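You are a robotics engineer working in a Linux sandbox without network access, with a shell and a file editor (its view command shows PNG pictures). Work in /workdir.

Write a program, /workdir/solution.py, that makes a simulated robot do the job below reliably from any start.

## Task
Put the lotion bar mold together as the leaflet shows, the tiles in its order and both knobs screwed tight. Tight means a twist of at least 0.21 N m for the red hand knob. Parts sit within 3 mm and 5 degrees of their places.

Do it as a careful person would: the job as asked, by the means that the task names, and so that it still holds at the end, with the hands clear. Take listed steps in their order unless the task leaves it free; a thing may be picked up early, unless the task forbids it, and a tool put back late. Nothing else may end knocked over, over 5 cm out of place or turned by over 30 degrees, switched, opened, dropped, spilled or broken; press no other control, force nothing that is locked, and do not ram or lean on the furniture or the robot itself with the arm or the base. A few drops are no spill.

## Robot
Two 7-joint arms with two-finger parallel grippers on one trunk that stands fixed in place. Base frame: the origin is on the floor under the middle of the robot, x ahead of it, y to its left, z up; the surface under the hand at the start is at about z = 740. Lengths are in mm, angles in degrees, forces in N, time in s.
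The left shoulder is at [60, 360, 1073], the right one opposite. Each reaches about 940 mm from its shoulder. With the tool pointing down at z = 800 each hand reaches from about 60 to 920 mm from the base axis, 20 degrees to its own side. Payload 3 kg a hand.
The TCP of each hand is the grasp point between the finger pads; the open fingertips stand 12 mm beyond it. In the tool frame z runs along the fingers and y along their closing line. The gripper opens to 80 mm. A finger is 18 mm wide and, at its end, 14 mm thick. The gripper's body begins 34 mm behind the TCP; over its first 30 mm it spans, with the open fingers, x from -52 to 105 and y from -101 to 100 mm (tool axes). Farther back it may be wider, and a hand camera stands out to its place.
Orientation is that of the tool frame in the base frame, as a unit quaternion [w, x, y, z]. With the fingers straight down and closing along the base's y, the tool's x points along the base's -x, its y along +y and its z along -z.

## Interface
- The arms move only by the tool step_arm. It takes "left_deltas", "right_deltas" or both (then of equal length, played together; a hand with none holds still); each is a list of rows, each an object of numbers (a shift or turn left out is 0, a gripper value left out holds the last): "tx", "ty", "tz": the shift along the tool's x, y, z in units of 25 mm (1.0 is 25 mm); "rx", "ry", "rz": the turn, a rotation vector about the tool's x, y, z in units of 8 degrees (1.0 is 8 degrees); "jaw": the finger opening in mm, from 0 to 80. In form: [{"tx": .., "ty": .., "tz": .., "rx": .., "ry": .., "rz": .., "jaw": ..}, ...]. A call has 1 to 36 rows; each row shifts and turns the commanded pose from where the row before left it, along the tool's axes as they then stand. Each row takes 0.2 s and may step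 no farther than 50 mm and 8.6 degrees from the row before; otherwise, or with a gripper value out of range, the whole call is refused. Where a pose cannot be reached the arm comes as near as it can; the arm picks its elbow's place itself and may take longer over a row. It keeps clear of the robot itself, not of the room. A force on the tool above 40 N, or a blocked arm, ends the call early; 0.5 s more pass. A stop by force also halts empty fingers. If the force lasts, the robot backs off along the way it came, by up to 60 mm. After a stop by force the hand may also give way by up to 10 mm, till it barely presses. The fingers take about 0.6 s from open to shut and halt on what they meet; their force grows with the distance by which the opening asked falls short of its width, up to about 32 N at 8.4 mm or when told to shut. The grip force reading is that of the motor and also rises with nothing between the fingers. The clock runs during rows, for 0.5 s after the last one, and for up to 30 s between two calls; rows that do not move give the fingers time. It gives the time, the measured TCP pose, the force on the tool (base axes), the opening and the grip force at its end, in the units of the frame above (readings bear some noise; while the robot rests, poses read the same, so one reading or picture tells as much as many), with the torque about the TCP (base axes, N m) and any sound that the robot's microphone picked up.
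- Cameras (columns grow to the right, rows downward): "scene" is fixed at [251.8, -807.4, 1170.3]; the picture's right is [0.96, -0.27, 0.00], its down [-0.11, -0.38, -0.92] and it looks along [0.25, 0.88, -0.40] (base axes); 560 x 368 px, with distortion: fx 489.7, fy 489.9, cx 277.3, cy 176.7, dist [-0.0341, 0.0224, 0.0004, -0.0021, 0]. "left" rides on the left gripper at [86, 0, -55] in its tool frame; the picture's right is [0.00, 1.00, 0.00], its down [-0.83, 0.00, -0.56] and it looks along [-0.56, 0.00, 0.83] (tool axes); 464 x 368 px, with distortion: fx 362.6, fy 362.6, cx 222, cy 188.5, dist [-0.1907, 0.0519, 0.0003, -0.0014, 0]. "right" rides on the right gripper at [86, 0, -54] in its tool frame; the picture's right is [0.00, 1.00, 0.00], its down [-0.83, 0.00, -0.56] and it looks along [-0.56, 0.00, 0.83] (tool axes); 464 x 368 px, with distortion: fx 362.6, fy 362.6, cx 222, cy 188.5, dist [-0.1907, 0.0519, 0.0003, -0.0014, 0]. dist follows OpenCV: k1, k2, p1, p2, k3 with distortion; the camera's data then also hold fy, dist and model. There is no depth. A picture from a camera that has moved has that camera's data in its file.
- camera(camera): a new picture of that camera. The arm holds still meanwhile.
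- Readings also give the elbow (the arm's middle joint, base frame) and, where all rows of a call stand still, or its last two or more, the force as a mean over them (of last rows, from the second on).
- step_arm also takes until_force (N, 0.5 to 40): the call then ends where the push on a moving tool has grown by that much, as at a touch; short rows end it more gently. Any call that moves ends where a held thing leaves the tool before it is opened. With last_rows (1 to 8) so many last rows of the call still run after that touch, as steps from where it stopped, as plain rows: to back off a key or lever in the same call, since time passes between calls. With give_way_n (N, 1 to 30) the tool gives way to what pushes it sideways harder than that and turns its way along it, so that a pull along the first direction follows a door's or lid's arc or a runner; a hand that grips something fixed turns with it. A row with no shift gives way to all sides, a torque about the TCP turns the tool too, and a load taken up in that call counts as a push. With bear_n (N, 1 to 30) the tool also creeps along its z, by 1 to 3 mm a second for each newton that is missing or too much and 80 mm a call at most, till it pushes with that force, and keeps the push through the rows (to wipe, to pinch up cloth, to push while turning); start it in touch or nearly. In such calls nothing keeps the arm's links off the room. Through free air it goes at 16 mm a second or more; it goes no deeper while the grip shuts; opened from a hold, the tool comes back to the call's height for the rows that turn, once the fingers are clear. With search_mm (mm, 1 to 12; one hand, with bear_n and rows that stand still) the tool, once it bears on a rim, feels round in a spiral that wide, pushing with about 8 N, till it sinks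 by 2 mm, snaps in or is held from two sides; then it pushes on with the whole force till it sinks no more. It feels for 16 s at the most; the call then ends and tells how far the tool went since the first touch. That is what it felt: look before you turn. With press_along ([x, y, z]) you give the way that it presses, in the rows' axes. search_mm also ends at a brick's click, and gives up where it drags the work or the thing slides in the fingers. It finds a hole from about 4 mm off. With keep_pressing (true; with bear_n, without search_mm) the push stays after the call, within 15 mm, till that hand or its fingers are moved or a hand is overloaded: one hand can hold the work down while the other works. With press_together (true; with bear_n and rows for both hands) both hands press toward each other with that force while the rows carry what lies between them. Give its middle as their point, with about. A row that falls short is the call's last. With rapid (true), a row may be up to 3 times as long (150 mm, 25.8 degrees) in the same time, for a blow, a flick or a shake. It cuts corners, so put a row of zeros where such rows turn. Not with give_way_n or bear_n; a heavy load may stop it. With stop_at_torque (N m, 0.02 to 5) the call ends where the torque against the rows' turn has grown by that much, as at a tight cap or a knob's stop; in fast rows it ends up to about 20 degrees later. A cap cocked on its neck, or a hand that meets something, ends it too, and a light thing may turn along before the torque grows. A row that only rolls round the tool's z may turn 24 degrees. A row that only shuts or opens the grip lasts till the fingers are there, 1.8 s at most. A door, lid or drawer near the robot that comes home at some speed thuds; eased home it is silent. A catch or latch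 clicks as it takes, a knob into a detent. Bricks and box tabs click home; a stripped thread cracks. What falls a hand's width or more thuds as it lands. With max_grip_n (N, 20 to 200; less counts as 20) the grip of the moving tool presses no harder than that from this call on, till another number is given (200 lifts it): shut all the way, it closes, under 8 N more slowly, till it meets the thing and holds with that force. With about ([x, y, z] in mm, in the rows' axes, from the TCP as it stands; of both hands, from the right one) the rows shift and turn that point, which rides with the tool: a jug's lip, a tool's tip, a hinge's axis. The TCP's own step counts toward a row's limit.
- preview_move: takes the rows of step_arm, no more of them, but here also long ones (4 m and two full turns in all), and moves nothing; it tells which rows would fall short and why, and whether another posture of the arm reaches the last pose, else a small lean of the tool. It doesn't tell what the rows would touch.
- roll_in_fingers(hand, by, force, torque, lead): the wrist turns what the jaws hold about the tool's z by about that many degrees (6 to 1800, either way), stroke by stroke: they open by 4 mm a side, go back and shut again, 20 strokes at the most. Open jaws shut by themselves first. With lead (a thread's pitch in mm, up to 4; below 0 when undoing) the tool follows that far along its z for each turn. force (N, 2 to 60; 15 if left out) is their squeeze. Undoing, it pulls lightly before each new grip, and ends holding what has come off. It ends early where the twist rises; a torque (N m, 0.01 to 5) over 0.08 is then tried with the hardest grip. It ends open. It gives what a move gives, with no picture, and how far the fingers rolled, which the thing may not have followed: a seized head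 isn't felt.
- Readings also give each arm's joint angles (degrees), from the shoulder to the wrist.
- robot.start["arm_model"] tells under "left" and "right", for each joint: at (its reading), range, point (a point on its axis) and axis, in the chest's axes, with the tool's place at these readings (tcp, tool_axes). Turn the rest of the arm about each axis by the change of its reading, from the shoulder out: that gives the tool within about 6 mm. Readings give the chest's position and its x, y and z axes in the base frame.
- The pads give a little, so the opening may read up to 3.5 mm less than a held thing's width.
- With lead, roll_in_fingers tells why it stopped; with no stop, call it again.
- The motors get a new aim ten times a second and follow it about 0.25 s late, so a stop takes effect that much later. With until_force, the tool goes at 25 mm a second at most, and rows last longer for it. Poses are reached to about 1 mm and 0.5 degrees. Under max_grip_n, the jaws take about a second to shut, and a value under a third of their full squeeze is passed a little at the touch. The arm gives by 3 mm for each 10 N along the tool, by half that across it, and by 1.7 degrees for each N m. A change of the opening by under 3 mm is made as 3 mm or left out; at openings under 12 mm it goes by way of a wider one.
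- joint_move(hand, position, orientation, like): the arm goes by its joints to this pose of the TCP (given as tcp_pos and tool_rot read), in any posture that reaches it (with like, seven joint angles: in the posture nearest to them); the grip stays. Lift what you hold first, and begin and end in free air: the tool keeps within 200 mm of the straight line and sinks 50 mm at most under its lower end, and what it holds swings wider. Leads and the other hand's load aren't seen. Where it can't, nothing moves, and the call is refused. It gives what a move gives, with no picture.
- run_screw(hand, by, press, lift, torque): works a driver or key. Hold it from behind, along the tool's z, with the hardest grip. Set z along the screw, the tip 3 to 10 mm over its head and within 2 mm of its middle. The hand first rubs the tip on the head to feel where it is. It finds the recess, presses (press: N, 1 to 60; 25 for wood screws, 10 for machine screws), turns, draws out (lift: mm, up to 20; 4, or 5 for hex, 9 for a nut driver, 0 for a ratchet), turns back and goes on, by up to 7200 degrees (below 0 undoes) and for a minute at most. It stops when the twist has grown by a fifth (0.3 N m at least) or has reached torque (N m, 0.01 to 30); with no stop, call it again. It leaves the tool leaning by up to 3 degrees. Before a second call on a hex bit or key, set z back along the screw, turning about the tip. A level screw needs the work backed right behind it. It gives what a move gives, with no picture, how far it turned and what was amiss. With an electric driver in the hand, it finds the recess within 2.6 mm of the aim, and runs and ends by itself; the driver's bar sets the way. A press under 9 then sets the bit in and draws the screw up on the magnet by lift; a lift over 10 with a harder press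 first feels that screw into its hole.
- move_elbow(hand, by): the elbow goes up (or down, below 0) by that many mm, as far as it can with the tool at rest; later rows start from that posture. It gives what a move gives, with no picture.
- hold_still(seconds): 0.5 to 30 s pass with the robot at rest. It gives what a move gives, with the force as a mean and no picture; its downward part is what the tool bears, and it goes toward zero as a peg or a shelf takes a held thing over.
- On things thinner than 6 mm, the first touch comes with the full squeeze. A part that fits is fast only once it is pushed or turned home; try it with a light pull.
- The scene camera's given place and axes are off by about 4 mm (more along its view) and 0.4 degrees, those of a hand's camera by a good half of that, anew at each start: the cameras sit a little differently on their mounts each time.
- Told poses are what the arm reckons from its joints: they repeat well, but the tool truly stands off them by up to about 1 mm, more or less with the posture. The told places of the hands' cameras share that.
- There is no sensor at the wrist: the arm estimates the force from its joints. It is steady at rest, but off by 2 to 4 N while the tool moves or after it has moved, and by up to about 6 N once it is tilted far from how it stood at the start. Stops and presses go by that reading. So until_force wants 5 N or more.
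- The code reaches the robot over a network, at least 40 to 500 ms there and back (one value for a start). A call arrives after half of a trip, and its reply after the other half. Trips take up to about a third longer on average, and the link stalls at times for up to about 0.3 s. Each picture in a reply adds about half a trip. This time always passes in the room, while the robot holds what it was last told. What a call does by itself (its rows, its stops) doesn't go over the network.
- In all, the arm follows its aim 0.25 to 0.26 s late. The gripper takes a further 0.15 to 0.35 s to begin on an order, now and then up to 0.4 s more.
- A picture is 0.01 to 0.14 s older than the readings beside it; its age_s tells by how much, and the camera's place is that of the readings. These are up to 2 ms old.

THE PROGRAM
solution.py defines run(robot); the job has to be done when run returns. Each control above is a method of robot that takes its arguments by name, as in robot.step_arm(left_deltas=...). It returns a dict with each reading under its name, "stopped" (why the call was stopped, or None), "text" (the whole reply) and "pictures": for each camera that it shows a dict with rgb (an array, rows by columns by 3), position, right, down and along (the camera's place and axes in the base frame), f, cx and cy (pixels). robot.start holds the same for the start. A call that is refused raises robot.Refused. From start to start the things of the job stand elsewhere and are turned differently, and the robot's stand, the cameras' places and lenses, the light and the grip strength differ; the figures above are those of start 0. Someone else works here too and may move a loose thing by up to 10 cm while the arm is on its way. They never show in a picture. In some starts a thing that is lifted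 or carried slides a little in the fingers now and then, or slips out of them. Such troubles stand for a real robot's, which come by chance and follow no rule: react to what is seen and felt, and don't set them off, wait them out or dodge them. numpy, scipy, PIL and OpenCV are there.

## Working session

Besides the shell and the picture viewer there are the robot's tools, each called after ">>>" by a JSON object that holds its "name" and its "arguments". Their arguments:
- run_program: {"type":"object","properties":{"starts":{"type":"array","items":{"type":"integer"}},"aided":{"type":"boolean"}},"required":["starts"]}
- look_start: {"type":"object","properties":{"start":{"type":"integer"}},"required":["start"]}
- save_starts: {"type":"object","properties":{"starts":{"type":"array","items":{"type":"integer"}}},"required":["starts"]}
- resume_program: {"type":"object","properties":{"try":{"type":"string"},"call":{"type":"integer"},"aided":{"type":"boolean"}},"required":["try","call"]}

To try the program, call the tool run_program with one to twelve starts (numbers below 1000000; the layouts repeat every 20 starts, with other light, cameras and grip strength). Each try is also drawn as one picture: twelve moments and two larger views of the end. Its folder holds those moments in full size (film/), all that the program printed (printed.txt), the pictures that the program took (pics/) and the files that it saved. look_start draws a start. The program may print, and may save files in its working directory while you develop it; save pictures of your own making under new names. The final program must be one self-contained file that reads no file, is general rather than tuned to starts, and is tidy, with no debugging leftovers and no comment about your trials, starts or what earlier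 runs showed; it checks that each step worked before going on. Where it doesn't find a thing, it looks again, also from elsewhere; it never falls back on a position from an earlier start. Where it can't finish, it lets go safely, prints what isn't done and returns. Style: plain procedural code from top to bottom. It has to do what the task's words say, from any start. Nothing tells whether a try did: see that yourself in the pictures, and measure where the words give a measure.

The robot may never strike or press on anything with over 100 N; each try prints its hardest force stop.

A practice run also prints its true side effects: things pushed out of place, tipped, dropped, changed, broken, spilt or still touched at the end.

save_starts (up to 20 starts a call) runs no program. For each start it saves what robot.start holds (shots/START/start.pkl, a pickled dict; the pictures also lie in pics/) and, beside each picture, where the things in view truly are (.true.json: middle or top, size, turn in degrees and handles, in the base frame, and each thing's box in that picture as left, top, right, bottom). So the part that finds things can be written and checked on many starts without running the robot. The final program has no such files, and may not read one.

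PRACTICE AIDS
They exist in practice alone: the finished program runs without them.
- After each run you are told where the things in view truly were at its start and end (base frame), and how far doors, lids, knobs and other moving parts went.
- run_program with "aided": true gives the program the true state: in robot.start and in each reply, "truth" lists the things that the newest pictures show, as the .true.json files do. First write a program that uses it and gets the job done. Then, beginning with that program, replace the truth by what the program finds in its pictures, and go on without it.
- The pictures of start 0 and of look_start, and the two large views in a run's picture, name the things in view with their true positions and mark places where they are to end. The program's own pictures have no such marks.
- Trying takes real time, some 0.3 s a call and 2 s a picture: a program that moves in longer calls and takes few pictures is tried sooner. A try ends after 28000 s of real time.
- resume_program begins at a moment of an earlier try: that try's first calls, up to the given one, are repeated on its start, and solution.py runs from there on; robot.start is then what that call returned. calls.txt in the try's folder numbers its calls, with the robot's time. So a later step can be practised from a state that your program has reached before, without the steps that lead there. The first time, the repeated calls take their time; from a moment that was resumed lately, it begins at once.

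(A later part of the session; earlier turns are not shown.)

>>> {"name": "run_program", "arguments": {"starts": [20,21,22,23,24,25,26,27,28,29]}}

```text
start 20: the program ran to its end; ended at 25 s after 19 calls; force stops 0; side effects: none; picture: runs/008_start20/film.png
truly, at the start (base frame, mm): mold base middle [511.0, -60.0, 790.0], turned -90.0 degrees; honeycomb tile middle [510.0, 135.0, 756.0], turned -55.0 degrees; flower tile middle [526.0, 323.0, 746.0], turned 97.0 degrees; leaf tile middle [626.0, 127.0, 756.0], turned -95.0 degrees; star tile middle [447.0, 291.0, 752.0], turned 144.0 degrees; stripe tile middle [614.0, 329.0, 746.0], turned -102.0 degrees; long mold wall middle [373.0, -60.0, 772.0], turned -90.0 degrees; long mold wall middle [419.0, -60.0, 772.0], turned -90.0 degrees; mold end middle [621.0, -305.0, 769.0], turned 0.0 degrees; mold divider middle [578.0, -305.0, 769.0], turned 0.0 degrees; mold divider middle [535.0, -305.0, 769.0], turned 0.0 degrees; mold divider middle [492.0, -305.0, 769.0], turned 0.0 degrees; mold divider middle [449.0, -305.0, 769.0], turned 0.0 degrees; mold end middle [406.0, -305.0, 769.0], turned 0.0 degrees; clamp frame middle [625.0, -60.0, 766.0], turned -90.0 degrees; red hand knob middle [436.0, 150.0, 760.0], turned -90.0 degrees
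truly, at the end (base frame, mm): mold base middle [511.0, -60.0, 790.0], turned -90.0 degrees; honeycomb tile middle [510.0, 135.0, 756.0], turned -55.0 degrees; flower tile middle [526.0, 323.0, 746.0], turned 97.0 degrees; leaf tile middle [626.0, 127.0, 756.0], turned -95.0 degrees; star tile middle [447.0, 291.0, 752.0], turned 144.0 degrees; stripe tile middle [614.0, 329.0, 746.0], turned -102.0 degrees; long mold wall middle [373.0, -60.0, 772.0], turned -90.0 degrees; long mold wall middle [419.0, -60.0, 772.0], turned -90.0 degrees; mold end middle [621.0, -305.0, 769.0], turned 0.0 degrees; mold divider middle [578.0, -305.0, 769.0], turned 0.0 degrees; mold divider middle [535.0, -305.0, 769.0], turned 0.0 degrees; mold divider middle [492.0, -305.0, 769.0], turned 0.0 degrees; mold divider middle [449.0, -305.0, 769.0], turned 0.0 degrees; mold end middle [406.0, -305.0, 769.0], turned 0.0 degrees; clamp frame middle [625.0, -60.0, 766.0], turned -90.0 degrees; red hand knob middle [436.0, 150.0, 760.0], turned -90.0 degrees

start 21: the program ran to its end; ended at 24 s after 19 calls; force stops 0; side effects: none; picture: runs/008_start21/film.png
truly, at the start (base frame, mm): mold base middle [661.0, 140.0, 790.0], turned -90.0 degrees; honeycomb tile middle [651.0, 350.0, 756.0], turned -90.0 degrees; flower tile middle [531.0, 527.0, 746.0], turned 64.0 degrees; leaf tile middle [763.0, 359.0, 756.0], turned -155.0 degrees; star tile middle [640.0, 535.0, 746.0], turned 103.0 degrees; stripe tile middle [732.0, 483.0, 753.0], turned -15.0 degrees; long mold wall middle [523.0, 140.0, 772.0], turned -90.0 degrees; long mold wall middle [569.0, 140.0, 772.0], turned -90.0 degrees; mold end middle [771.0, -105.0, 769.0], turned 0.0 degrees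; mold divider middle [728.0, -105.0, 769.0], turned 0.0 degrees; mold divider middle [685.0, -105.0, 769.0], turned 0.0 degrees; mold divider middle [642.0, -105.0, 769.0], turned 0.0 degrees; mold divider middle [599.0, -105.0, 769.0], turned 0.0 degrees; mold end middle [556.0, -105.0, 769.0], turned 0.0 degrees; clamp frame middle [775.0, 140.0, 766.0], turned -90.0 degrees; red hand knob middle [586.0, 350.0, 760.0], turned -90.0 degrees
truly, at the end (base frame, mm): mold base middle [661.0, 140.0, 790.0], turned -90.0 degrees; honeycomb tile middle [651.0, 350.0, 756.0], turned -90.0 degrees; flower tile middle [531.0, 527.0, 746.0], turned 64.0 degrees; leaf tile middle [763.0, 359.0, 756.0], turned -155.0 degrees; star tile middle [640.0, 535.0, 746.0], turned 103.0 degrees; stripe tile middle [732.0, 483.0, 753.0], turned -15.0 degrees; long mold wall middle [523.0, 140.0, 772.0], turned -90.0 degrees; long mold wall middle [569.0, 140.0, 772.0], turned -90.0 degrees; mold end middle [771.0, -105.0, 769.0], turned 0.0 degrees; mold divider middle [728.0, -105.0, 769.0], turned 0.0 degrees; mold divider middle [685.0, -105.0, 769.0], turned 0.0 degrees; mold divider middle [642.0, -105.0, 769.0], turned 0.0 degrees; mold divider middle [599.0, -105.0, 769.0], turned 0.0 degrees; mold end middle [556.0, -105.0, 769.0], turned 0.0 degrees; clamp frame middle [775.0, 140.0, 766.0], turned -90.0 degrees; red hand knob middle [586.0, 350.0, 760.0], turned -90.0 degrees

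start 22: the program ran to its end; ended at 29 s after 19 calls; force stops 0; side effects: none; picture: runs/008_start22/film.png
truly, at the start (base frame, mm): mold base middle [561.0, 90.0, 790.0], turned -90.0 degrees; honeycomb tile middle [568.0, 282.0, 756.0], turned 6.0 degrees; flower tile middle [594.0, 366.0, 756.0], turned 137.0 degrees; leaf tile middle [695.0, 293.0, 756.0], turned 93.0 degrees; star tile middle [618.0, 471.0, 746.0], turned 120.0 degrees; stripe tile middle [501.0, 365.0, 756.0], turned -18.0 degrees; long mold wall middle [423.0, 90.0, 772.0], turned -90.0 degrees; long mold wall middle [469.0, 90.0, 772.0], turned -90.0 degrees; mold end middle [671.0, -155.0, 769.0], turned 0.0 degrees; mold divider middle [628.0, -155.0, 769.0], turned 0.0 degrees; mold divider middle [585.0, -155.0, 769.0], turned 0.0 degrees; mold divider middle [542.0, -155.0, 769.0], turned 0.0 degrees; mold divider middle [499.0, -155.0, 769.0], turned 0.0 degrees; mold end middle [456.0, -155.0, 769.0], turned 0.0 degrees; clamp frame middle [675.0, 90.0, 766.0], turned -90.0 degrees; red hand knob middle [504.0, 275.0, 760.0], turned -54.0 degrees
truly, at the end (base frame, mm): mold base middle [561.0, 90.0, 790.0], turned -90.0 degrees; honeycomb tile middle [568.0, 282.0, 756.0], turned 6.0 degrees; flower tile middle [594.0, 366.0, 756.0], turned 137.0 degrees; leaf tile middle [695.0, 293.0, 756.0], turned 93.0 degrees; star tile middle [618.0, 471.0, 746.0], turned 120.0 degrees; stripe tile middle [501.0, 365.0, 756.0], turned -18.0 degrees; long mold wall middle [423.0, 90.0, 772.0], turned -90.0 degrees; long mold wall middle [469.0, 90.0, 772.0], turned -90.0 degrees; mold end middle [671.0, -155.0, 769.0], turned 0.0 degrees; mold divider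 middle [628.0, -155.0, 769.0], turned 0.0 degrees; mold divider middle [585.0, -155.0, 769.0], turned 0.0 degrees; mold divider middle [542.0, -155.0, 769.0], turned 0.0 degrees; mold divider middle [499.0, -155.0, 769.0], turned 0.0 degrees; mold end middle [456.0, -155.0, 769.0], turned 0.0 degrees; clamp frame middle [675.0, 90.0, 766.0], turned -90.0 degrees; red hand knob middle [504.0, 275.0, 760.0], turned -54.0 degrees

start 23: the program ran to its end; ended at 29 s after 19 calls; force stops 0; side effects: none; picture: runs/008_start23/film.png
truly, at the start (base frame, mm): mold base middle [611.0, 40.0, 790.0], turned -90.0 degrees; honeycomb tile middle [601.0, 250.0, 756.0], turned -90.0 degrees; flower tile middle [766.0, 426.0, 746.0], turned 156.0 degrees; leaf tile middle [748.0, 244.0, 756.0], turned 83.0 degrees; star tile middle [519.0, 346.0, 756.0], turned -169.0 degrees; stripe tile middle [694.0, 314.0, 756.0], turned -32.0 degrees; long mold wall middle [473.0, 40.0, 772.0], turned -90.0 degrees; long mold wall middle [519.0, 40.0, 772.0], turned -90.0 degrees; mold end middle [721.0, -205.0, 769.0], turned 0.0 degrees; mold divider middle [678.0, -205.0, 769.0], turned 0.0 degrees; mold divider middle [635.0, -205.0, 769.0], turned 0.0 degrees; mold divider middle [592.0, -205.0, 769.0], turned 0.0 degrees; mold divider middle [549.0, -205.0, 769.0], turned 0.0 degrees; mold end middle [506.0, -205.0, 769.0], turned 0.0 degrees; clamp frame middle [725.0, 40.0, 766.0], turned -90.0 degrees; red hand knob middle [527.0, 193.0, 760.0], turned 102.0 degrees
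truly, at the end (base frame, mm): mold base middle [611.0, 40.0, 790.0], turned -90.0 degrees; honeycomb tile middle [601.0, 250.0, 756.0], turned -90.0 degrees; flower tile middle [766.0, 426.0, 746.0], turned 156.0 degrees; leaf tile middle [748.0, 244.0, 756.0], turned 83.0 degrees; star tile middle [519.0, 346.0, 756.0], turned -169.0 degrees; stripe tile middle [694.0, 314.0, 756.0], turned -32.0 degrees; long mold wall middle [473.0, 40.0, 772.0], turned -90.0 degrees; long mold wall middle [519.0, 40.0, 772.0], turned -90.0 degrees; mold end middle [721.0, -205.0, 769.0], turned 0.0 degrees; mold divider middle [678.0, -205.0, 769.0], turned 0.0 degrees; mold divider middle [635.0, -205.0, 769.0], turned 0.0 degrees; mold divider middle [592.0, -205.0, 769.0], turned 0.0 degrees; mold divider middle [549.0, -205.0, 769.0], turned 0.0 degrees; mold end middle [506.0, -205.0, 769.0], turned 0.0 degrees; clamp frame middle [725.0, 40.0, 766.0], turned -90.0 degrees; red hand knob middle [527.0, 193.0, 760.0], turned 102.0 degrees

start 24: the program ran to its end; ended at 23 s after 19 calls; force stops 0; side effects: none; picture: runs/008_start24/film.png
truly, at the start (base frame, mm): mold base middle [515.0, 34.0, 790.0], turned -88.0 degrees; honeycomb tile middle [513.0, 246.0, 756.0], turned 40.0 degrees; flower tile middle [616.0, 357.0, 756.0], turned -78.0 degrees; leaf tile middle [622.0, 258.0, 756.0], turned 59.0 degrees; star tile middle [533.0, 387.0, 752.0], turned -10.0 degrees; stripe tile middle [430.0, 312.0, 756.0], turned 167.0 degrees; long mold wall middle [377.0, 30.0, 772.0], turned -88.0 degrees; long mold wall middle [423.0, 32.0, 772.0], turned -88.0 degrees; mold end middle [632.0, -207.0, 769.0], turned 2.0 degrees; mold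 divider middle [589.0, -209.0, 769.0], turned 2.0 degrees; mold divider middle [546.0, -210.0, 769.0], turned 2.0 degrees; mold divider middle [503.0, -211.0, 769.0], turned 2.0 degrees; mold divider middle [460.0, -212.0, 769.0], turned 2.0 degrees; mold end middle [417.0, -213.0, 769.0], turned 2.0 degrees; clamp frame middle [629.0, 38.0, 766.0], turned -88.0 degrees; red hand knob middle [434.0, 242.0, 760.0], turned -88.0 degrees
truly, at the end (base frame, mm): mold base middle [515.0, 34.0, 790.0], turned -88.0 degrees; honeycomb tile middle [513.0, 246.0, 756.0], turned 40.0 degrees; flower tile middle [616.0, 357.0, 756.0], turned -78.0 degrees; leaf tile middle [622.0, 258.0, 756.0], turned 59.0 degrees; star tile middle [533.0, 387.0, 752.0], turned -10.0 degrees; stripe tile middle [430.0, 312.0, 756.0], turned 167.0 degrees; long mold wall middle [377.0, 30.0, 772.0], turned -88.0 degrees; long mold wall middle [423.0, 32.0, 772.0], turned -88.0 degrees; mold end middle [632.0, -207.0, 769.0], turned 2.0 degrees; mold divider middle [589.0, -209.0, 769.0], turned 2.0 degrees; mold divider middle [546.0, -210.0, 769.0], turned 2.0 degrees; mold divider middle [503.0, -211.0, 769.0], turned 2.0 degrees; mold divider middle [460.0, -212.0, 769.0], turned 2.0 degrees; mold end middle [417.0, -213.0, 769.0], turned 2.0 degrees; clamp frame middle [629.0, 38.0, 766.0], turned -88.0 degrees; red hand knob middle [434.0, 242.0, 760.0], turned -88.0 degrees

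start 25: the program ran to its end; ended at 25 s after 19 calls; force stops 0; side effects: none; picture: runs/008_start25/film.png
truly, at the start (base frame, mm): mold base middle [510.0, 62.0, 790.0], turned -88.0 degrees; honeycomb tile middle [480.0, 282.0, 756.0], turned -11.0 degrees; flower tile middle [614.0, 469.0, 746.0], turned 99.0 degrees; leaf tile middle [635.0, 262.0, 756.0], turned 180.0 degrees; star tile middle [483.0, 452.0, 746.0], turned -139.0 degrees; stripe tile middle [380.0, 346.0, 756.0], turned 70.0 degrees; long mold wall middle [372.0, 58.0, 772.0], turned -88.0 degrees; long mold wall middle [418.0, 59.0, 772.0], turned -88.0 degrees; mold end middle [627.0, -180.0, 769.0], turned 2.0 degrees; mold divider middle [584.0, -181.0, 769.0], turned 2.0 degrees; mold divider middle [541.0, -183.0, 769.0], turned 2.0 degrees; mold divider middle [498.0, -184.0, 769.0], turned 2.0 degrees; mold divider middle [455.0, -185.0, 769.0], turned 2.0 degrees; mold end middle [412.0, -186.0, 769.0], turned 2.0 degrees; clamp frame middle [624.0, 65.0, 766.0], turned -88.0 degrees; red hand knob middle [414.0, 210.0, 760.0], turned -88.0 degrees
truly, at the end (base frame, mm): mold base middle [510.0, 62.0, 790.0], turned -88.0 degrees; honeycomb tile middle [480.0, 282.0, 756.0], turned -11.0 degrees; flower tile middle [614.0, 469.0, 746.0], turned 99.0 degrees; leaf tile middle [635.0, 262.0, 756.0], turned 180.0 degrees; star tile middle [483.0, 452.0, 746.0], turned -139.0 degrees; stripe tile middle [380.0, 346.0, 756.0], turned 70.0 degrees; long mold wall middle [372.0, 58.0, 772.0], turned -88.0 degrees; long mold wall middle [418.0, 59.0, 772.0], turned -88.0 degrees; mold end middle [627.0, -180.0, 769.0], turned 2.0 degrees; mold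 divider middle [584.0, -181.0, 769.0], turned 2.0 degrees; mold divider middle [541.0, -183.0, 769.0], turned 2.0 degrees; mold divider middle [498.0, -184.0, 769.0], turned 2.0 degrees; mold divider middle [455.0, -185.0, 769.0], turned 2.0 degrees; mold end middle [412.0, -186.0, 769.0], turned 2.0 degrees; clamp frame middle [624.0, 65.0, 766.0], turned -88.0 degrees; red hand knob middle [414.0, 210.0, 760.0], turned -88.0 degrees

start 26: the program ran to its end; ended at 27 s after 19 calls; force stops 0; side effects: none; picture: runs/008_start26/film.png
truly, at the start (base frame, mm): mold base middle [602.0, -41.0, 790.0], turned 88.0 degrees; honeycomb tile middle [629.0, 183.0, 756.0], turned -114.0 degrees; flower tile middle [667.0, 310.0, 756.0], turned -179.0 degrees; leaf tile middle [705.0, 200.0, 756.0], turned -90.0 degrees; star tile middle [522.0, 313.0, 756.0], turned -73.0 degrees; stripe tile middle [611.0, 303.0, 756.0], turned -166.0 degrees; long mold wall middle [476.0, -9.0, 772.0], turned -90.0 degrees; long mold wall middle [522.0, -9.0, 772.0], turned -90.0 degrees; mold end middle [724.0, -255.0, 769.0], turned 0.0 degrees; mold divider middle [681.0, -255.0, 769.0], turned 0.0 degrees; mold divider middle [638.0, -255.0, 769.0], turned 0.0 degrees; mold divider middle [595.0, -254.0, 769.0], turned 0.0 degrees; mold divider middle [552.0, -254.0, 769.0], turned 0.0 degrees; mold end middle [509.0, -254.0, 769.0], turned 0.0 degrees; clamp frame middle [728.0, -10.0, 766.0], turned -90.0 degrees; red hand knob middle [529.0, 155.0, 760.0], turned 92.0 degrees
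truly, at the end (base frame, mm): mold base middle [602.0, -41.0, 790.0], turned 88.0 degrees; honeycomb tile middle [629.0, 183.0, 756.0], turned -114.0 degrees; flower tile middle [667.0, 310.0, 756.0], turned -179.0 degrees; leaf tile middle [705.0, 200.0, 756.0], turned -90.0 degrees; star tile middle [522.0, 313.0, 756.0], turned -73.0 degrees; stripe tile middle [611.0, 303.0, 756.0], turned -166.0 degrees; long mold wall middle [476.0, -9.0, 772.0], turned -90.0 degrees; long mold wall middle [522.0, -9.0, 772.0], turned -90.0 degrees; mold end middle [724.0, -255.0, 769.0], turned 0.0 degrees; mold divider middle [681.0, -255.0, 769.0], turned 0.0 degrees; mold divider middle [638.0, -255.0, 769.0], turned 0.0 degrees; mold divider middle [595.0, -254.0, 769.0], turned 0.0 degrees; mold divider middle [552.0, -254.0, 769.0], turned 0.0 degrees; mold end middle [509.0, -254.0, 769.0], turned 0.0 degrees; clamp frame middle [728.0, -10.0, 766.0], turned -90.0 degrees; red hand knob middle [529.0, 155.0, 760.0], turned 92.0 degrees

start 27: the program ran to its end; ended at 27 s after 19 calls; force stops 0; side effects: none; picture: runs/008_start27/film.png
truly, at the start (base frame, mm): mold base middle [661.0, 140.0, 790.0], turned -90.0 degrees; honeycomb tile middle [651.0, 350.0, 756.0], turned -90.0 degrees; flower tile middle [704.0, 513.0, 746.0], turned 40.0 degrees; leaf tile middle [779.0, 359.0, 756.0], turned -117.0 degrees; star tile middle [555.0, 501.0, 752.0], turned 27.0 degrees; stripe tile middle [540.0, 415.0, 756.0], turned -104.0 degrees; long mold wall middle [523.0, 140.0, 772.0], turned -90.0 degrees; long mold wall middle [569.0, 140.0, 772.0], turned -90.0 degrees; mold end middle [771.0, -105.0, 769.0], turned 0.0 degrees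; mold divider middle [728.0, -105.0, 769.0], turned 0.0 degrees; mold divider middle [685.0, -105.0, 769.0], turned 0.0 degrees; mold divider middle [642.0, -105.0, 769.0], turned 0.0 degrees; mold divider middle [599.0, -105.0, 769.0], turned 0.0 degrees; mold end middle [556.0, -105.0, 769.0], turned 0.0 degrees; clamp frame middle [775.0, 140.0, 766.0], turned -90.0 degrees; red hand knob middle [586.0, 350.0, 760.0], turned -90.0 degrees
truly, at the end (base frame, mm): mold base middle [661.0, 140.0, 790.0], turned -90.0 degrees; honeycomb tile middle [651.0, 350.0, 756.0], turned -90.0 degrees; flower tile middle [704.0, 513.0, 746.0], turned 40.0 degrees; leaf tile middle [779.0, 359.0, 756.0], turned -117.0 degrees; star tile middle [555.0, 501.0, 752.0], turned 27.0 degrees; stripe tile middle [540.0, 415.0, 756.0], turned -104.0 degrees; long mold wall middle [523.0, 140.0, 772.0], turned -90.0 degrees; long mold wall middle [569.0, 140.0, 772.0], turned -90.0 degrees; mold end middle [771.0, -105.0, 769.0], turned 0.0 degrees; mold divider middle [728.0, -105.0, 769.0], turned 0.0 degrees; mold divider middle [685.0, -105.0, 769.0], turned 0.0 degrees; mold divider middle [642.0, -105.0, 769.0], turned 0.0 degrees; mold divider middle [599.0, -105.0, 769.0], turned 0.0 degrees; mold end middle [556.0, -105.0, 769.0], turned 0.0 degrees; clamp frame middle [775.0, 140.0, 766.0], turned -90.0 degrees; red hand knob middle [586.0, 350.0, 760.0], turned -90.0 degrees

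start 28: the program ran to its end; ended at 29 s after 19 calls; force stops 0; side effects: none; picture: runs/008_start28/film.png
truly, at the start (base frame, mm): mold base middle [511.0, 90.0, 790.0], turned -90.0 degrees; honeycomb tile middle [487.0, 309.0, 756.0], turned -70.0 degrees; flower tile middle [641.0, 431.0, 753.0], turned 111.0 degrees; leaf tile middle [570.0, 315.0, 756.0], turned -13.0 degrees; star tile middle [402.0, 414.0, 756.0], turned 40.0 degrees; stripe tile middle [522.0, 478.0, 746.0], turned -68.0 degrees; long mold wall middle [373.0, 90.0, 772.0], turned -90.0 degrees; long mold wall middle [419.0, 90.0, 772.0], turned -90.0 degrees; mold end middle [621.0, -155.0, 769.0], turned 0.0 degrees; mold divider middle [578.0, -155.0, 769.0], turned 0.0 degrees; mold divider middle [535.0, -155.0, 769.0], turned 0.0 degrees; mold divider middle [492.0, -155.0, 769.0], turned 0.0 degrees; mold divider middle [449.0, -155.0, 769.0], turned 0.0 degrees; mold end middle [406.0, -155.0, 769.0], turned 0.0 degrees; clamp frame middle [625.0, 90.0, 766.0], turned -90.0 degrees; red hand knob middle [405.0, 265.0, 760.0], turned 162.0 degrees
truly, at the end (base frame, mm): mold base middle [511.0, 90.0, 790.0], turned -90.0 degrees; honeycomb tile middle [487.0, 309.0, 756.0], turned -70.0 degrees; flower tile middle [641.0, 431.0, 753.0], turned 111.0 degrees; leaf tile middle [570.0, 315.0, 756.0], turned -13.0 degrees; star tile middle [402.0, 414.0, 756.0], turned 40.0 degrees; stripe tile middle [522.0, 478.0, 746.0], turned -68.0 degrees; long mold wall middle [373.0, 90.0, 772.0], turned -90.0 degrees; long mold wall middle [419.0, 90.0, 772.0], turned -90.0 degrees; mold end middle [621.0, -155.0, 769.0], turned 0.0 degrees; mold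 divider middle [578.0, -155.0, 769.0], turned 0.0 degrees; mold divider middle [535.0, -155.0, 769.0], turned 0.0 degrees; mold divider middle [492.0, -155.0, 769.0], turned 0.0 degrees; mold divider middle [449.0, -155.0, 769.0], turned 0.0 degrees; mold end middle [406.0, -155.0, 769.0], turned 0.0 degrees; clamp frame middle [625.0, 90.0, 766.0], turned -90.0 degrees; red hand knob middle [405.0, 265.0, 760.0], turned 162.0 degrees

start 29: the program ran to its end; ended at 24 s after 19 calls; force stops 0; side effects: none; picture: runs/008_start29/film.png
truly, at the start (base frame, mm): mold base middle [513.0, 14.0, 790.0], turned -88.0 degrees; honeycomb tile middle [517.0, 205.0, 756.0], turned -170.0 degrees; flower tile middle [452.0, 284.0, 756.0], turned -99.0 degrees; leaf tile middle [639.0, 211.0, 756.0], turned 107.0 degrees; star tile middle [447.0, 422.0, 746.0], turned 176.0 degrees; stripe tile middle [547.0, 437.0, 746.0], turned -34.0 degrees; long mold wall middle [376.0, 9.0, 772.0], turned -88.0 degrees; long mold wall middle [422.0, 10.0, 772.0], turned -88.0 degrees; mold end middle [633.0, -227.0, 769.0], turned 2.0 degrees; mold divider middle [590.0, -229.0, 769.0], turned 2.0 degrees; mold divider middle [547.0, -230.0, 769.0], turned 2.0 degrees; mold divider middle [504.0, -232.0, 769.0], turned 2.0 degrees; mold divider middle [461.0, -233.0, 769.0], turned 2.0 degrees; mold end middle [418.0, -235.0, 769.0], turned 2.0 degrees; clamp frame middle [627.0, 18.0, 766.0], turned -88.0 degrees; red hand knob middle [431.0, 221.0, 760.0], turned -88.0 degrees
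truly, at the end (base frame, mm): mold base middle [513.0, 14.0, 790.0], turned -88.0 degrees; honeycomb tile middle [517.0, 205.0, 756.0], turned -170.0 degrees; flower tile middle [452.0, 284.0, 756.0], turned -99.0 degrees; leaf tile middle [639.0, 211.0, 756.0], turned 107.0 degrees; star tile middle [447.0, 422.0, 746.0], turned 176.0 degrees; stripe tile middle [547.0, 437.0, 746.0], turned -34.0 degrees; long mold wall middle [376.0, 9.0, 772.0], turned -88.0 degrees; long mold wall middle [422.0, 10.0, 772.0], turned -88.0 degrees; mold end middle [633.0, -227.0, 769.0], turned 2.0 degrees; mold divider middle [590.0, -229.0, 769.0], turned 2.0 degrees; mold divider middle [547.0, -230.0, 769.0], turned 2.0 degrees; mold divider middle [504.0, -232.0, 769.0], turned 2.0 degrees; mold divider middle [461.0, -233.0, 769.0], turned 2.0 degrees; mold end middle [418.0, -235.0, 769.0], turned 2.0 degrees; clamp frame middle [627.0, 18.0, 766.0], turned -88.0 degrees; red hand knob middle [431.0, 221.0, 760.0], turned -88.0 degrees
```

>>> {"name": "run_program", "arguments": {"starts": [30,31,32,33,34,35,36,37,38,39]}}

```text
start 30: the program ran to its end; ended at 23 s after 19 calls; force stops 0; side effects: none; picture: runs/009_start30/film.png
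truly, at the start (base frame, mm): mold base middle [564.0, -16.0, 790.0], turned -88.0 degrees; honeycomb tile middle [569.0, 197.0, 756.0], turned 136.0 degrees; flower tile middle [560.0, 283.0, 756.0], turned 27.0 degrees; leaf tile middle [646.0, 197.0, 756.0], turned -88.0 degrees; star tile middle [629.0, 383.0, 746.0], turned 105.0 degrees; stripe tile middle [488.0, 313.0, 756.0], turned -169.0 degrees; long mold wall middle [426.0, -22.0, 772.0], turned -88.0 degrees; long mold wall middle [472.0, -20.0, 772.0], turned -88.0 degrees; mold end middle [684.0, -256.0, 769.0], turned 2.0 degrees; mold divider middle [641.0, -258.0, 769.0], turned 2.0 degrees; mold divider middle [598.0, -260.0, 769.0], turned 2.0 degrees; mold divider middle [555.0, -262.0, 769.0], turned 2.0 degrees; mold divider middle [512.0, -263.0, 769.0], turned 2.0 degrees; mold end middle [469.0, -265.0, 769.0], turned 2.0 degrees; clamp frame middle [678.0, -11.0, 766.0], turned -88.0 degrees; red hand knob middle [481.0, 191.0, 760.0], turned -88.0 degrees
truly, at the end (base frame, mm): mold base middle [564.0, -16.0, 790.0], turned -88.0 degrees; honeycomb tile middle [569.0, 197.0, 756.0], turned 136.0 degrees; flower tile middle [560.0, 283.0, 756.0], turned 27.0 degrees; leaf tile middle [646.0, 197.0, 756.0], turned -88.0 degrees; star tile middle [629.0, 383.0, 746.0], turned 105.0 degrees; stripe tile middle [488.0, 313.0, 756.0], turned -169.0 degrees; long mold wall middle [426.0, -22.0, 772.0], turned -88.0 degrees; long mold wall middle [472.0, -20.0, 772.0], turned -88.0 degrees; mold end middle [684.0, -256.0, 769.0], turned 2.0 degrees; mold divider middle [641.0, -258.0, 769.0], turned 2.0 degrees; mold divider middle [598.0, -260.0, 769.0], turned 2.0 degrees; mold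 divider middle [555.0, -262.0, 769.0], turned 2.0 degrees; mold divider middle [512.0, -263.0, 769.0], turned 2.0 degrees; mold end middle [469.0, -265.0, 769.0], turned 2.0 degrees; clamp frame middle [678.0, -11.0, 766.0], turned -88.0 degrees; red hand knob middle [481.0, 191.0, 760.0], turned -88.0 degrees

start 31: the program ran to its end; ended at 26 s after 19 calls; force stops 0; side effects: none; picture: runs/009_start31/film.png
truly, at the start (base frame, mm): mold base middle [516.0, -48.0, 790.0], turned -89.0 degrees; honeycomb tile middle [504.0, 161.0, 756.0], turned -89.0 degrees; flower tile middle [559.0, 274.0, 756.0], turned 177.0 degrees; leaf tile middle [636.0, 177.0, 756.0], turned 99.0 degrees; star tile middle [549.0, 354.0, 746.0], turned 90.0 degrees; stripe tile middle [456.0, 263.0, 756.0], turned 48.0 degrees; long mold wall middle [378.0, -50.0, 772.0], turned -89.0 degrees; long mold wall middle [424.0, -49.0, 772.0], turned -89.0 degrees; mold end middle [629.0, -292.0, 769.0], turned 1.0 degrees; mold divider middle [586.0, -293.0, 769.0], turned 1.0 degrees; mold divider middle [543.0, -293.0, 769.0], turned 1.0 degrees; mold divider middle [500.0, -294.0, 769.0], turned 1.0 degrees; mold divider middle [457.0, -294.0, 769.0], turned 1.0 degrees; mold end middle [414.0, -295.0, 769.0], turned 1.0 degrees; clamp frame middle [630.0, -47.0, 766.0], turned -89.0 degrees; red hand knob middle [439.0, 161.0, 760.0], turned -89.0 degrees
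truly, at the end (base frame, mm): mold base middle [516.0, -48.0, 790.0], turned -89.0 degrees; honeycomb tile middle [504.0, 161.0, 756.0], turned -89.0 degrees; flower tile middle [559.0, 274.0, 756.0], turned 177.0 degrees; leaf tile middle [636.0, 177.0, 756.0], turned 99.0 degrees; star tile middle [549.0, 354.0, 746.0], turned 90.0 degrees; stripe tile middle [456.0, 263.0, 756.0], turned 48.0 degrees; long mold wall middle [378.0, -50.0, 772.0], turned -89.0 degrees; long mold wall middle [424.0, -49.0, 772.0], turned -89.0 degrees; mold end middle [629.0, -292.0, 769.0], turned 1.0 degrees; mold divider middle [586.0, -293.0, 769.0], turned 1.0 degrees; mold divider middle [543.0, -293.0, 769.0], turned 1.0 degrees; mold divider middle [500.0, -294.0, 769.0], turned 1.0 degrees; mold divider middle [457.0, -294.0, 769.0], turned 1.0 degrees; mold end middle [414.0, -295.0, 769.0], turned 1.0 degrees; clamp frame middle [630.0, -47.0, 766.0], turned -89.0 degrees; red hand knob middle [439.0, 161.0, 760.0], turned -89.0 degrees

start 32: the program ran to its end; ended at 31 s after 19 calls; force stops 0; side effects: none; picture: runs/009_start32/film.png
truly, at the start (base frame, mm): mold base middle [506.0, 26.0, 790.0], turned -89.0 degrees; honeycomb tile middle [567.0, 236.0, 756.0], turned -172.0 degrees; flower tile middle [544.0, 415.0, 746.0], turned -94.0 degrees; leaf tile middle [635.0, 231.0, 756.0], turned -26.0 degrees; star tile middle [391.0, 309.0, 756.0], turned -89.0 degrees; stripe tile middle [583.0, 313.0, 756.0], turned 146.0 degrees; long mold wall middle [368.0, 24.0, 772.0], turned -89.0 degrees; long mold wall middle [414.0, 24.0, 772.0], turned -89.0 degrees; mold end middle [621.0, -217.0, 769.0], turned 1.0 degrees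; mold divider middle [578.0, -218.0, 769.0], turned 1.0 degrees; mold divider middle [535.0, -218.0, 769.0], turned 1.0 degrees; mold divider middle [492.0, -219.0, 769.0], turned 1.0 degrees; mold divider middle [449.0, -220.0, 769.0], turned 1.0 degrees; mold end middle [406.0, -221.0, 769.0], turned 1.0 degrees; clamp frame middle [620.0, 28.0, 766.0], turned -89.0 degrees; red hand knob middle [427.0, 235.0, 760.0], turned -89.0 degrees
truly, at the end (base frame, mm): mold base middle [506.0, 26.0, 790.0], turned -89.0 degrees; honeycomb tile middle [567.0, 236.0, 756.0], turned -172.0 degrees; flower tile middle [544.0, 415.0, 746.0], turned -94.0 degrees; leaf tile middle [635.0, 231.0, 756.0], turned -26.0 degrees; star tile middle [391.0, 309.0, 756.0], turned -89.0 degrees; stripe tile middle [583.0, 313.0, 756.0], turned 146.0 degrees; long mold wall middle [368.0, 24.0, 772.0], turned -89.0 degrees; long mold wall middle [414.0, 24.0, 772.0], turned -89.0 degrees; mold end middle [621.0, -217.0, 769.0], turned 1.0 degrees; mold divider middle [578.0, -218.0, 769.0], turned 1.0 degrees; mold divider middle [535.0, -218.0, 769.0], turned 1.0 degrees; mold divider middle [492.0, -219.0, 769.0], turned 1.0 degrees; mold divider middle [449.0, -220.0, 769.0], turned 1.0 degrees; mold end middle [406.0, -221.0, 769.0], turned 1.0 degrees; clamp frame middle [620.0, 28.0, 766.0], turned -89.0 degrees; red hand knob middle [427.0, 235.0, 760.0], turned -89.0 degrees

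start 33: the program ran to its end; ended at 24 s after 19 calls; force stops 0; side effects: none; picture: runs/009_start33/film.png
truly, at the start (base frame, mm): mold base middle [503.0, -13.0, 790.0], turned -90.0 degrees; honeycomb tile middle [528.0, 193.0, 756.0], turned -4.0 degrees; flower tile middle [401.0, 274.0, 756.0], turned 68.0 degrees; leaf tile middle [619.0, 197.0, 756.0], turned 176.0 degrees; star tile middle [376.0, 389.0, 746.0], turned 64.0 degrees; stripe tile middle [507.0, 308.0, 756.0], turned 26.0 degrees; long mold wall middle [365.0, -12.0, 772.0], turned -90.0 degrees; long mold wall middle [411.0, -12.0, 772.0], turned -90.0 degrees; mold end middle [612.0, -258.0, 769.0], turned 0.0 degrees; mold divider middle [569.0, -258.0, 769.0], turned 0.0 degrees; mold divider middle [526.0, -258.0, 769.0], turned 0.0 degrees; mold divider middle [483.0, -257.0, 769.0], turned 0.0 degrees; mold divider middle [440.0, -257.0, 769.0], turned 0.0 degrees; mold end middle [397.0, -257.0, 769.0], turned 0.0 degrees; clamp frame middle [617.0, -13.0, 766.0], turned -90.0 degrees; red hand knob middle [429.0, 198.0, 760.0], turned -90.0 degrees
truly, at the end (base frame, mm): mold base middle [503.0, -13.0, 790.0], turned -90.0 degrees; honeycomb tile middle [528.0, 193.0, 756.0], turned -4.0 degrees; flower tile middle [401.0, 274.0, 756.0], turned 68.0 degrees; leaf tile middle [619.0, 197.0, 756.0], turned 176.0 degrees; star tile middle [376.0, 389.0, 746.0], turned 64.0 degrees; stripe tile middle [507.0, 308.0, 756.0], turned 26.0 degrees; long mold wall middle [365.0, -12.0, 772.0], turned -90.0 degrees; long mold wall middle [411.0, -12.0, 772.0], turned -90.0 degrees; mold end middle [612.0, -258.0, 769.0], turned 0.0 degrees; mold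 divider middle [569.0, -258.0, 769.0], turned 0.0 degrees; mold divider middle [526.0, -258.0, 769.0], turned 0.0 degrees; mold divider middle [483.0, -257.0, 769.0], turned 0.0 degrees; mold divider middle [440.0, -257.0, 769.0], turned 0.0 degrees; mold end middle [397.0, -257.0, 769.0], turned 0.0 degrees; clamp frame middle [617.0, -13.0, 766.0], turned -90.0 degrees; red hand knob middle [429.0, 198.0, 760.0], turned -90.0 degrees

start 34: the program ran to its end; ended at 26 s after 19 calls; force stops 0; side effects: none; picture: runs/009_start34/film.png
truly, at the start (base frame, mm): mold base middle [575.0, 115.0, 790.0], turned -90.0 degrees; honeycomb tile middle [596.0, 314.0, 756.0], turned -46.0 degrees; flower tile middle [687.0, 406.0, 756.0], turned 30.0 degrees; leaf tile middle [676.0, 301.0, 756.0], turned 74.0 degrees; star tile middle [591.0, 391.0, 756.0], turned 51.0 degrees; stripe tile middle [608.0, 495.0, 746.0], turned -169.0 degrees; long mold wall middle [437.0, 116.0, 772.0], turned -90.0 degrees; long mold wall middle [483.0, 116.0, 772.0], turned -90.0 degrees; mold end middle [683.0, -131.0, 769.0], turned 0.0 degrees; mold divider middle [640.0, -131.0, 769.0], turned 0.0 degrees; mold divider middle [597.0, -130.0, 769.0], turned 0.0 degrees; mold divider middle [554.0, -130.0, 769.0], turned 0.0 degrees; mold divider middle [511.0, -130.0, 769.0], turned 0.0 degrees; mold end middle [468.0, -129.0, 769.0], turned 0.0 degrees; clamp frame middle [689.0, 114.0, 766.0], turned -90.0 degrees; red hand knob middle [481.0, 270.0, 760.0], turned 102.0 degrees
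truly, at the end (base frame, mm): mold base middle [575.0, 115.0, 790.0], turned -90.0 degrees; honeycomb tile middle [596.0, 314.0, 756.0], turned -46.0 degrees; flower tile middle [687.0, 406.0, 756.0], turned 30.0 degrees; leaf tile middle [676.0, 301.0, 756.0], turned 74.0 degrees; star tile middle [591.0, 391.0, 756.0], turned 51.0 degrees; stripe tile middle [608.0, 495.0, 746.0], turned -169.0 degrees; long mold wall middle [437.0, 116.0, 772.0], turned -90.0 degrees; long mold wall middle [483.0, 116.0, 772.0], turned -90.0 degrees; mold end middle [683.0, -131.0, 769.0], turned 0.0 degrees; mold divider middle [640.0, -131.0, 769.0], turned 0.0 degrees; mold divider middle [597.0, -130.0, 769.0], turned 0.0 degrees; mold divider middle [554.0, -130.0, 769.0], turned 0.0 degrees; mold divider middle [511.0, -130.0, 769.0], turned 0.0 degrees; mold end middle [468.0, -129.0, 769.0], turned 0.0 degrees; clamp frame middle [689.0, 114.0, 766.0], turned -90.0 degrees; red hand knob middle [481.0, 270.0, 760.0], turned 102.0 degrees

start 35: the program ran to its end; ended at 28 s after 19 calls; force stops 0; side effects: none; picture: runs/009_start35/film.png
truly, at the start (base frame, mm): mold base middle [561.0, -10.0, 790.0], turned -90.0 degrees; honeycomb tile middle [551.0, 200.0, 756.0], turned -90.0 degrees; flower tile middle [625.0, 330.0, 754.0], turned 15.0 degrees; leaf tile middle [627.0, 223.0, 756.0], turned -172.0 degrees; star tile middle [541.0, 380.0, 746.0], turned -66.0 degrees; stripe tile middle [697.0, 268.0, 756.0], turned 159.0 degrees; long mold wall middle [423.0, -10.0, 772.0], turned -90.0 degrees; long mold wall middle [469.0, -10.0, 772.0], turned -90.0 degrees; mold end middle [671.0, -255.0, 769.0], turned 0.0 degrees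; mold divider middle [628.0, -255.0, 769.0], turned 0.0 degrees; mold divider middle [585.0, -255.0, 769.0], turned 0.0 degrees; mold divider middle [542.0, -255.0, 769.0], turned 0.0 degrees; mold divider middle [499.0, -255.0, 769.0], turned 0.0 degrees; mold end middle [456.0, -255.0, 769.0], turned 0.0 degrees; clamp frame middle [675.0, -10.0, 766.0], turned -90.0 degrees; red hand knob middle [473.0, 182.0, 760.0], turned 87.0 degrees
truly, at the end (base frame, mm): mold base middle [561.0, -10.0, 790.0], turned -90.0 degrees; honeycomb tile middle [551.0, 200.0, 756.0], turned -90.0 degrees; flower tile middle [625.0, 330.0, 754.0], turned 15.0 degrees; leaf tile middle [627.0, 223.0, 756.0], turned -172.0 degrees; star tile middle [541.0, 380.0, 746.0], turned -66.0 degrees; stripe tile middle [697.0, 268.0, 756.0], turned 159.0 degrees; long mold wall middle [423.0, -10.0, 772.0], turned -90.0 degrees; long mold wall middle [469.0, -10.0, 772.0], turned -90.0 degrees; mold end middle [671.0, -255.0, 769.0], turned 0.0 degrees; mold divider middle [628.0, -255.0, 769.0], turned 0.0 degrees; mold divider middle [585.0, -255.0, 769.0], turned 0.0 degrees; mold divider middle [542.0, -255.0, 769.0], turned 0.0 degrees; mold divider middle [499.0, -255.0, 769.0], turned 0.0 degrees; mold end middle [456.0, -255.0, 769.0], turned 0.0 degrees; clamp frame middle [675.0, -10.0, 766.0], turned -90.0 degrees; red hand knob middle [473.0, 182.0, 760.0], turned 87.0 degrees

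start 36: the program ran to its end; ended at 27 s after 19 calls; force stops 0; side effects: none; picture: runs/009_start36/film.png
truly, at the start (base frame, mm): mold base middle [561.0, 40.0, 790.0], turned -90.0 degrees; honeycomb tile middle [564.0, 250.0, 756.0], turned -126.0 degrees; flower tile middle [628.0, 328.0, 756.0], turned -171.0 degrees; leaf tile middle [651.0, 250.0, 756.0], turned -90.0 degrees; star tile middle [501.0, 390.0, 752.0], turned -9.0 degrees; stripe tile middle [619.0, 412.0, 746.0], turned -89.0 degrees; long mold wall middle [423.0, 40.0, 772.0], turned -90.0 degrees; long mold wall middle [469.0, 40.0, 772.0], turned -90.0 degrees; mold end middle [671.0, -205.0, 769.0], turned 0.0 degrees; mold divider middle [628.0, -205.0, 769.0], turned 0.0 degrees; mold divider middle [585.0, -205.0, 769.0], turned 0.0 degrees; mold divider middle [542.0, -205.0, 769.0], turned 0.0 degrees; mold divider middle [499.0, -205.0, 769.0], turned 0.0 degrees; mold end middle [456.0, -205.0, 769.0], turned 0.0 degrees; clamp frame middle [675.0, 40.0, 766.0], turned -90.0 degrees; red hand knob middle [498.0, 240.0, 760.0], turned 86.0 degrees
truly, at the end (base frame, mm): mold base middle [561.0, 40.0, 790.0], turned -90.0 degrees; honeycomb tile middle [564.0, 250.0, 756.0], turned -126.0 degrees; flower tile middle [628.0, 328.0, 756.0], turned -171.0 degrees; leaf tile middle [651.0, 250.0, 756.0], turned -90.0 degrees; star tile middle [501.0, 390.0, 752.0], turned -9.0 degrees; stripe tile middle [619.0, 412.0, 746.0], turned -89.0 degrees; long mold wall middle [423.0, 40.0, 772.0], turned -90.0 degrees; long mold wall middle [469.0, 40.0, 772.0], turned -90.0 degrees; mold end middle [671.0, -205.0, 769.0], turned 0.0 degrees;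 mold divider middle [628.0, -205.0, 769.0], turned 0.0 degrees; mold divider middle [585.0, -205.0, 769.0], turned 0.0 degrees; mold divider middle [542.0, -205.0, 769.0], turned 0.0 degrees; mold divider middle [499.0, -205.0, 769.0], turned 0.0 degrees; mold end middle [456.0, -205.0, 769.0], turned 0.0 degrees; clamp frame middle [675.0, 40.0, 766.0], turned -90.0 degrees; red hand knob middle [498.0, 240.0, 760.0], turned 86.0 degrees

start 37: the program ran to its end; ended at 29 s after 19 calls; force stops 0; side effects: none; picture: runs/009_start37/film.png
truly, at the start (base frame, mm): mold base middle [611.0, -10.0, 790.0], turned -90.0 degrees; honeycomb tile middle [611.0, 195.0, 756.0], turned -49.0 degrees; flower tile middle [492.0, 377.0, 746.0], turned 71.0 degrees; leaf tile middle [748.0, 182.0, 756.0], turned 157.0 degrees; star tile middle [686.0, 342.0, 752.0], turned 180.0 degrees; stripe tile middle [588.0, 358.0, 746.0], turned 80.0 degrees; long mold wall middle [473.0, -10.0, 772.0], turned -90.0 degrees; long mold wall middle [519.0, -10.0, 772.0], turned -90.0 degrees; mold end middle [721.0, -255.0, 769.0], turned 0.0 degrees; mold divider middle [678.0, -255.0, 769.0], turned 0.0 degrees; mold divider middle [635.0, -255.0, 769.0], turned 0.0 degrees; mold divider middle [592.0, -255.0, 769.0], turned 0.0 degrees; mold divider middle [549.0, -255.0, 769.0], turned 0.0 degrees; mold end middle [506.0, -255.0, 769.0], turned 0.0 degrees; clamp frame middle [725.0, -10.0, 766.0], turned -90.0 degrees; red hand knob middle [527.0, 184.0, 760.0], turned -80.0 degrees
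truly, at the end (base frame, mm): mold base middle [611.0, -10.0, 790.0], turned -90.0 degrees; honeycomb tile middle [611.0, 195.0, 756.0], turned -49.0 degrees; flower tile middle [492.0, 377.0, 746.0], turned 71.0 degrees; leaf tile middle [748.0, 182.0, 756.0], turned 157.0 degrees; star tile middle [686.0, 342.0, 752.0], turned 180.0 degrees; stripe tile middle [588.0, 358.0, 746.0], turned 80.0 degrees; long mold wall middle [473.0, -10.0, 772.0], turned -90.0 degrees; long mold wall middle [519.0, -10.0, 772.0], turned -90.0 degrees; mold end middle [721.0, -255.0, 769.0], turned 0.0 degrees; mold divider middle [678.0, -255.0, 769.0], turned 0.0 degrees; mold divider middle [635.0, -255.0, 769.0], turned 0.0 degrees; mold divider middle [592.0, -255.0, 769.0], turned 0.0 degrees; mold divider middle [549.0, -255.0, 769.0], turned 0.0 degrees; mold end middle [506.0, -255.0, 769.0], turned 0.0 degrees; clamp frame middle [725.0, -10.0, 766.0], turned -90.0 degrees; red hand knob middle [527.0, 184.0, 760.0], turned -80.0 degrees

start 38: the program ran to its end; ended at 26 s after 19 calls; force stops 0; side effects: none; picture: runs/009_start38/film.png
truly, at the start (base frame, mm): mold base middle [521.0, 14.0, 790.0], turned -91.0 degrees; honeycomb tile middle [541.0, 233.0, 756.0], turned 175.0 degrees; flower tile middle [470.0, 415.0, 746.0], turned -93.0 degrees; leaf tile middle [629.0, 228.0, 756.0], turned 154.0 degrees; star tile middle [444.0, 288.0, 756.0], turned -158.0 degrees; stripe tile middle [525.0, 337.0, 756.0], turned 81.0 degrees; long mold wall middle [383.0, 17.0, 772.0], turned -91.0 degrees; long mold wall middle [429.0, 16.0, 772.0], turned -91.0 degrees; mold end middle [626.0, -233.0, 769.0], turned -1.0 degrees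; mold divider middle [583.0, -232.0, 769.0], turned -1.0 degrees; mold divider middle [540.0, -231.0, 769.0], turned -1.0 degrees; mold divider middle [497.0, -230.0, 769.0], turned -1.0 degrees; mold divider middle [454.0, -229.0, 769.0], turned -1.0 degrees; mold end middle [411.0, -228.0, 769.0], turned -1.0 degrees; clamp frame middle [635.0, 12.0, 766.0], turned -91.0 degrees; red hand knob middle [451.0, 226.0, 760.0], turned -91.0 degrees
truly, at the end (base frame, mm): mold base middle [521.0, 14.0, 790.0], turned -91.0 degrees; honeycomb tile middle [541.0, 233.0, 756.0], turned 175.0 degrees; flower tile middle [470.0, 415.0, 746.0], turned -93.0 degrees; leaf tile middle [629.0, 228.0, 756.0], turned 154.0 degrees; star tile middle [444.0, 288.0, 756.0], turned -158.0 degrees; stripe tile middle [525.0, 337.0, 756.0], turned 81.0 degrees; long mold wall middle [383.0, 17.0, 772.0], turned -91.0 degrees; long mold wall middle [429.0, 16.0, 772.0], turned -91.0 degrees; mold end middle [626.0, -233.0, 769.0], turned -1.0 degrees; mold divider middle [583.0, -232.0, 769.0], turned -1.0 degrees; mold divider middle [540.0, -231.0, 769.0], turned -1.0 degrees; mold divider middle [497.0, -230.0, 769.0], turned -1.0 degrees; mold divider middle [454.0, -229.0, 769.0], turned -1.0 degrees; mold end middle [411.0, -228.0, 769.0], turned -1.0 degrees; clamp frame middle [635.0, 12.0, 766.0], turned -91.0 degrees; red hand knob middle [451.0, 226.0, 760.0], turned -91.0 degrees

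start 39: the program ran to its end; ended at 24 s after 19 calls; force stops 0; side effects: none; picture: runs/009_start39/film.png
truly, at the start (base frame, mm): mold base middle [569.0, -41.0, 790.0], turned -91.0 degrees; honeycomb tile middle [565.0, 198.0, 756.0], turned 138.0 degrees; flower tile middle [679.0, 360.0, 746.0], turned 1.0 degrees; leaf tile middle [652.0, 145.0, 756.0], turned 179.0 degrees; star tile middle [560.0, 273.0, 756.0], turned -11.0 degrees; stripe tile middle [503.0, 365.0, 746.0], turned 86.0 degrees; long mold wall middle [431.0, -40.0, 772.0], turned -91.0 degrees; long mold wall middle [477.0, -40.0, 772.0], turned -91.0 degrees; mold end middle [676.0, -288.0, 769.0], turned -1.0 degrees; mold divider middle [633.0, -287.0, 769.0], turned -1.0 degrees; mold divider middle [590.0, -287.0, 769.0], turned -1.0 degrees; mold divider middle [547.0, -286.0, 769.0], turned -1.0 degrees; mold divider middle [504.0, -286.0, 769.0], turned -1.0 degrees; mold end middle [461.0, -285.0, 769.0], turned -1.0 degrees; clamp frame middle [683.0, -43.0, 766.0], turned -91.0 degrees; red hand knob middle [496.0, 170.0, 760.0], turned -91.0 degrees
truly, at the end (base frame, mm): mold base middle [569.0, -41.0, 790.0], turned -91.0 degrees; honeycomb tile middle [565.0, 198.0, 756.0], turned 138.0 degrees; flower tile middle [679.0, 360.0, 746.0], turned 1.0 degrees; leaf tile middle [652.0, 145.0, 756.0], turned 179.0 degrees; star tile middle [560.0, 273.0, 756.0], turned -11.0 degrees; stripe tile middle [503.0, 365.0, 746.0], turned 86.0 degrees; long mold wall middle [431.0, -40.0, 772.0], turned -91.0 degrees; long mold wall middle [477.0, -40.0, 772.0], turned -91.0 degrees; mold end middle [676.0, -288.0, 769.0], turned -1.0 degrees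; mold divider middle [633.0, -287.0, 769.0], turned -1.0 degrees; mold divider middle [590.0, -287.0, 769.0], turned -1.0 degrees; mold divider middle [547.0, -286.0, 769.0], turned -1.0 degrees; mold divider middle [504.0, -286.0, 769.0], turned -1.0 degrees; mold end middle [461.0, -285.0, 769.0], turned -1.0 degrees; clamp frame middle [683.0, -43.0, 766.0], turned -91.0 degrees; red hand knob middle [496.0, 170.0, 760.0], turned -91.0 degrees
```

```bash
cd /workdir && cat runs/008_start21/log.txt; grep -l NOT runs/008*/log.txt
```

```text
[1 3s]  move r [ 400. -420. 1080.] miss [-0.63 -0.6   0.26  0.    0.    0.  ] F [-1.   0.1  0.5] w 80.1 {} 
[2 5s]  move l [ 590.  420. 1110.] miss [-0.54 -0.05 -1.01 -0.28 -0.09 -0.17] F [-1.8 -0.3 -0.3] w 80.1 {} 
[3 5s]  look 0 tool-read [ 0.33 -0.3   0.1   0.08  0.06 -0.  ]
[4 7s]  move l [ 590.  160. 1110.] miss [ 0.66 -0.25 -0.41 -0.06 -0.09 -0.22] F [-1.2  1.1  0.7] w 80.1 {} 
[5 7s]  look 1 tool-read [0.28 0.06 0.03 0.01 0.03 0.08]
[6 9s]  move l [ 560.  130. 1060.] miss [ 0.46  0.45 -0.31  0.24  0.16  0.22] F [-0.2 -0.2 -0.3] w 80.1 {} 
[7 9s]  look 2 tool-read [ 0.35  0.1   0.09 -0.07  0.03  0.11]
[8 11s]  move l [ 560.  380. 1060.] miss [0.26 0.35 0.49 0.01 0.16 0.23] F [-0.9 -0.6 -2.3] w 80.1 {} 
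[9 11s]  look 3 tool-read [ 0.41 -0.37 -0.04 -0.03 -0.02 -0.02]
[10 13s]  move l [ 400.  420. 1080.] miss [-0.14 -0.35 -0.51 -0.11  0.    0.11] F [-0.8 -2.3 -0.3] w 80.1 {} 
[11 15s]  move r [ 590. -240. 1110.] miss [-0.33  0.5   0.36 -0.08  0.02  0.14] F [-0.2 -1.8  3.2] w 80.1 {} 
[12 15s]  look 4 tool-read [-0.06  0.23 -0.32 -0.03 -0.   -0.02]
[13 18s]  move r [ 590.   20. 1110.] miss [ 0.17 -0.1  -0.24 -0.11  0.02  0.03] F [-0.5 -0.2 -1. ] w 80.1 {} 
[14 18s]  look 5 tool-read [-0.19  0.13  0.07 -0.01  0.01  0.1 ]
[15 19s]  move r [ 560.   50. 1060.] miss [ 0.97 -0.1   0.26 -0.12  0.04 -0.11] F [-0.3 -0.2  0.8] w 80.1 {} 
[16 19s]  look 6 tool-read [-0.25 -0.06 -0.11  0.06 -0.05  0.04]
[17 22s]  move r [ 560. -200. 1060.] miss [-0.33  0.1  -0.64  0.11 -0.07 -0.  ] F [-1.6  0.2 -0.9] w 80.1 {} 
[18 22s]  look 7 tool-read [-0.51  0.04 -0.06 -0.03  0.03  0.04]
[19 24s]  move r [ 400. -420. 1080.] miss [-0.63  0.6  -0.94  0.11  0.23  0.  ] F [ 0.7  1.  -1.3] w 80.1 {} 
```

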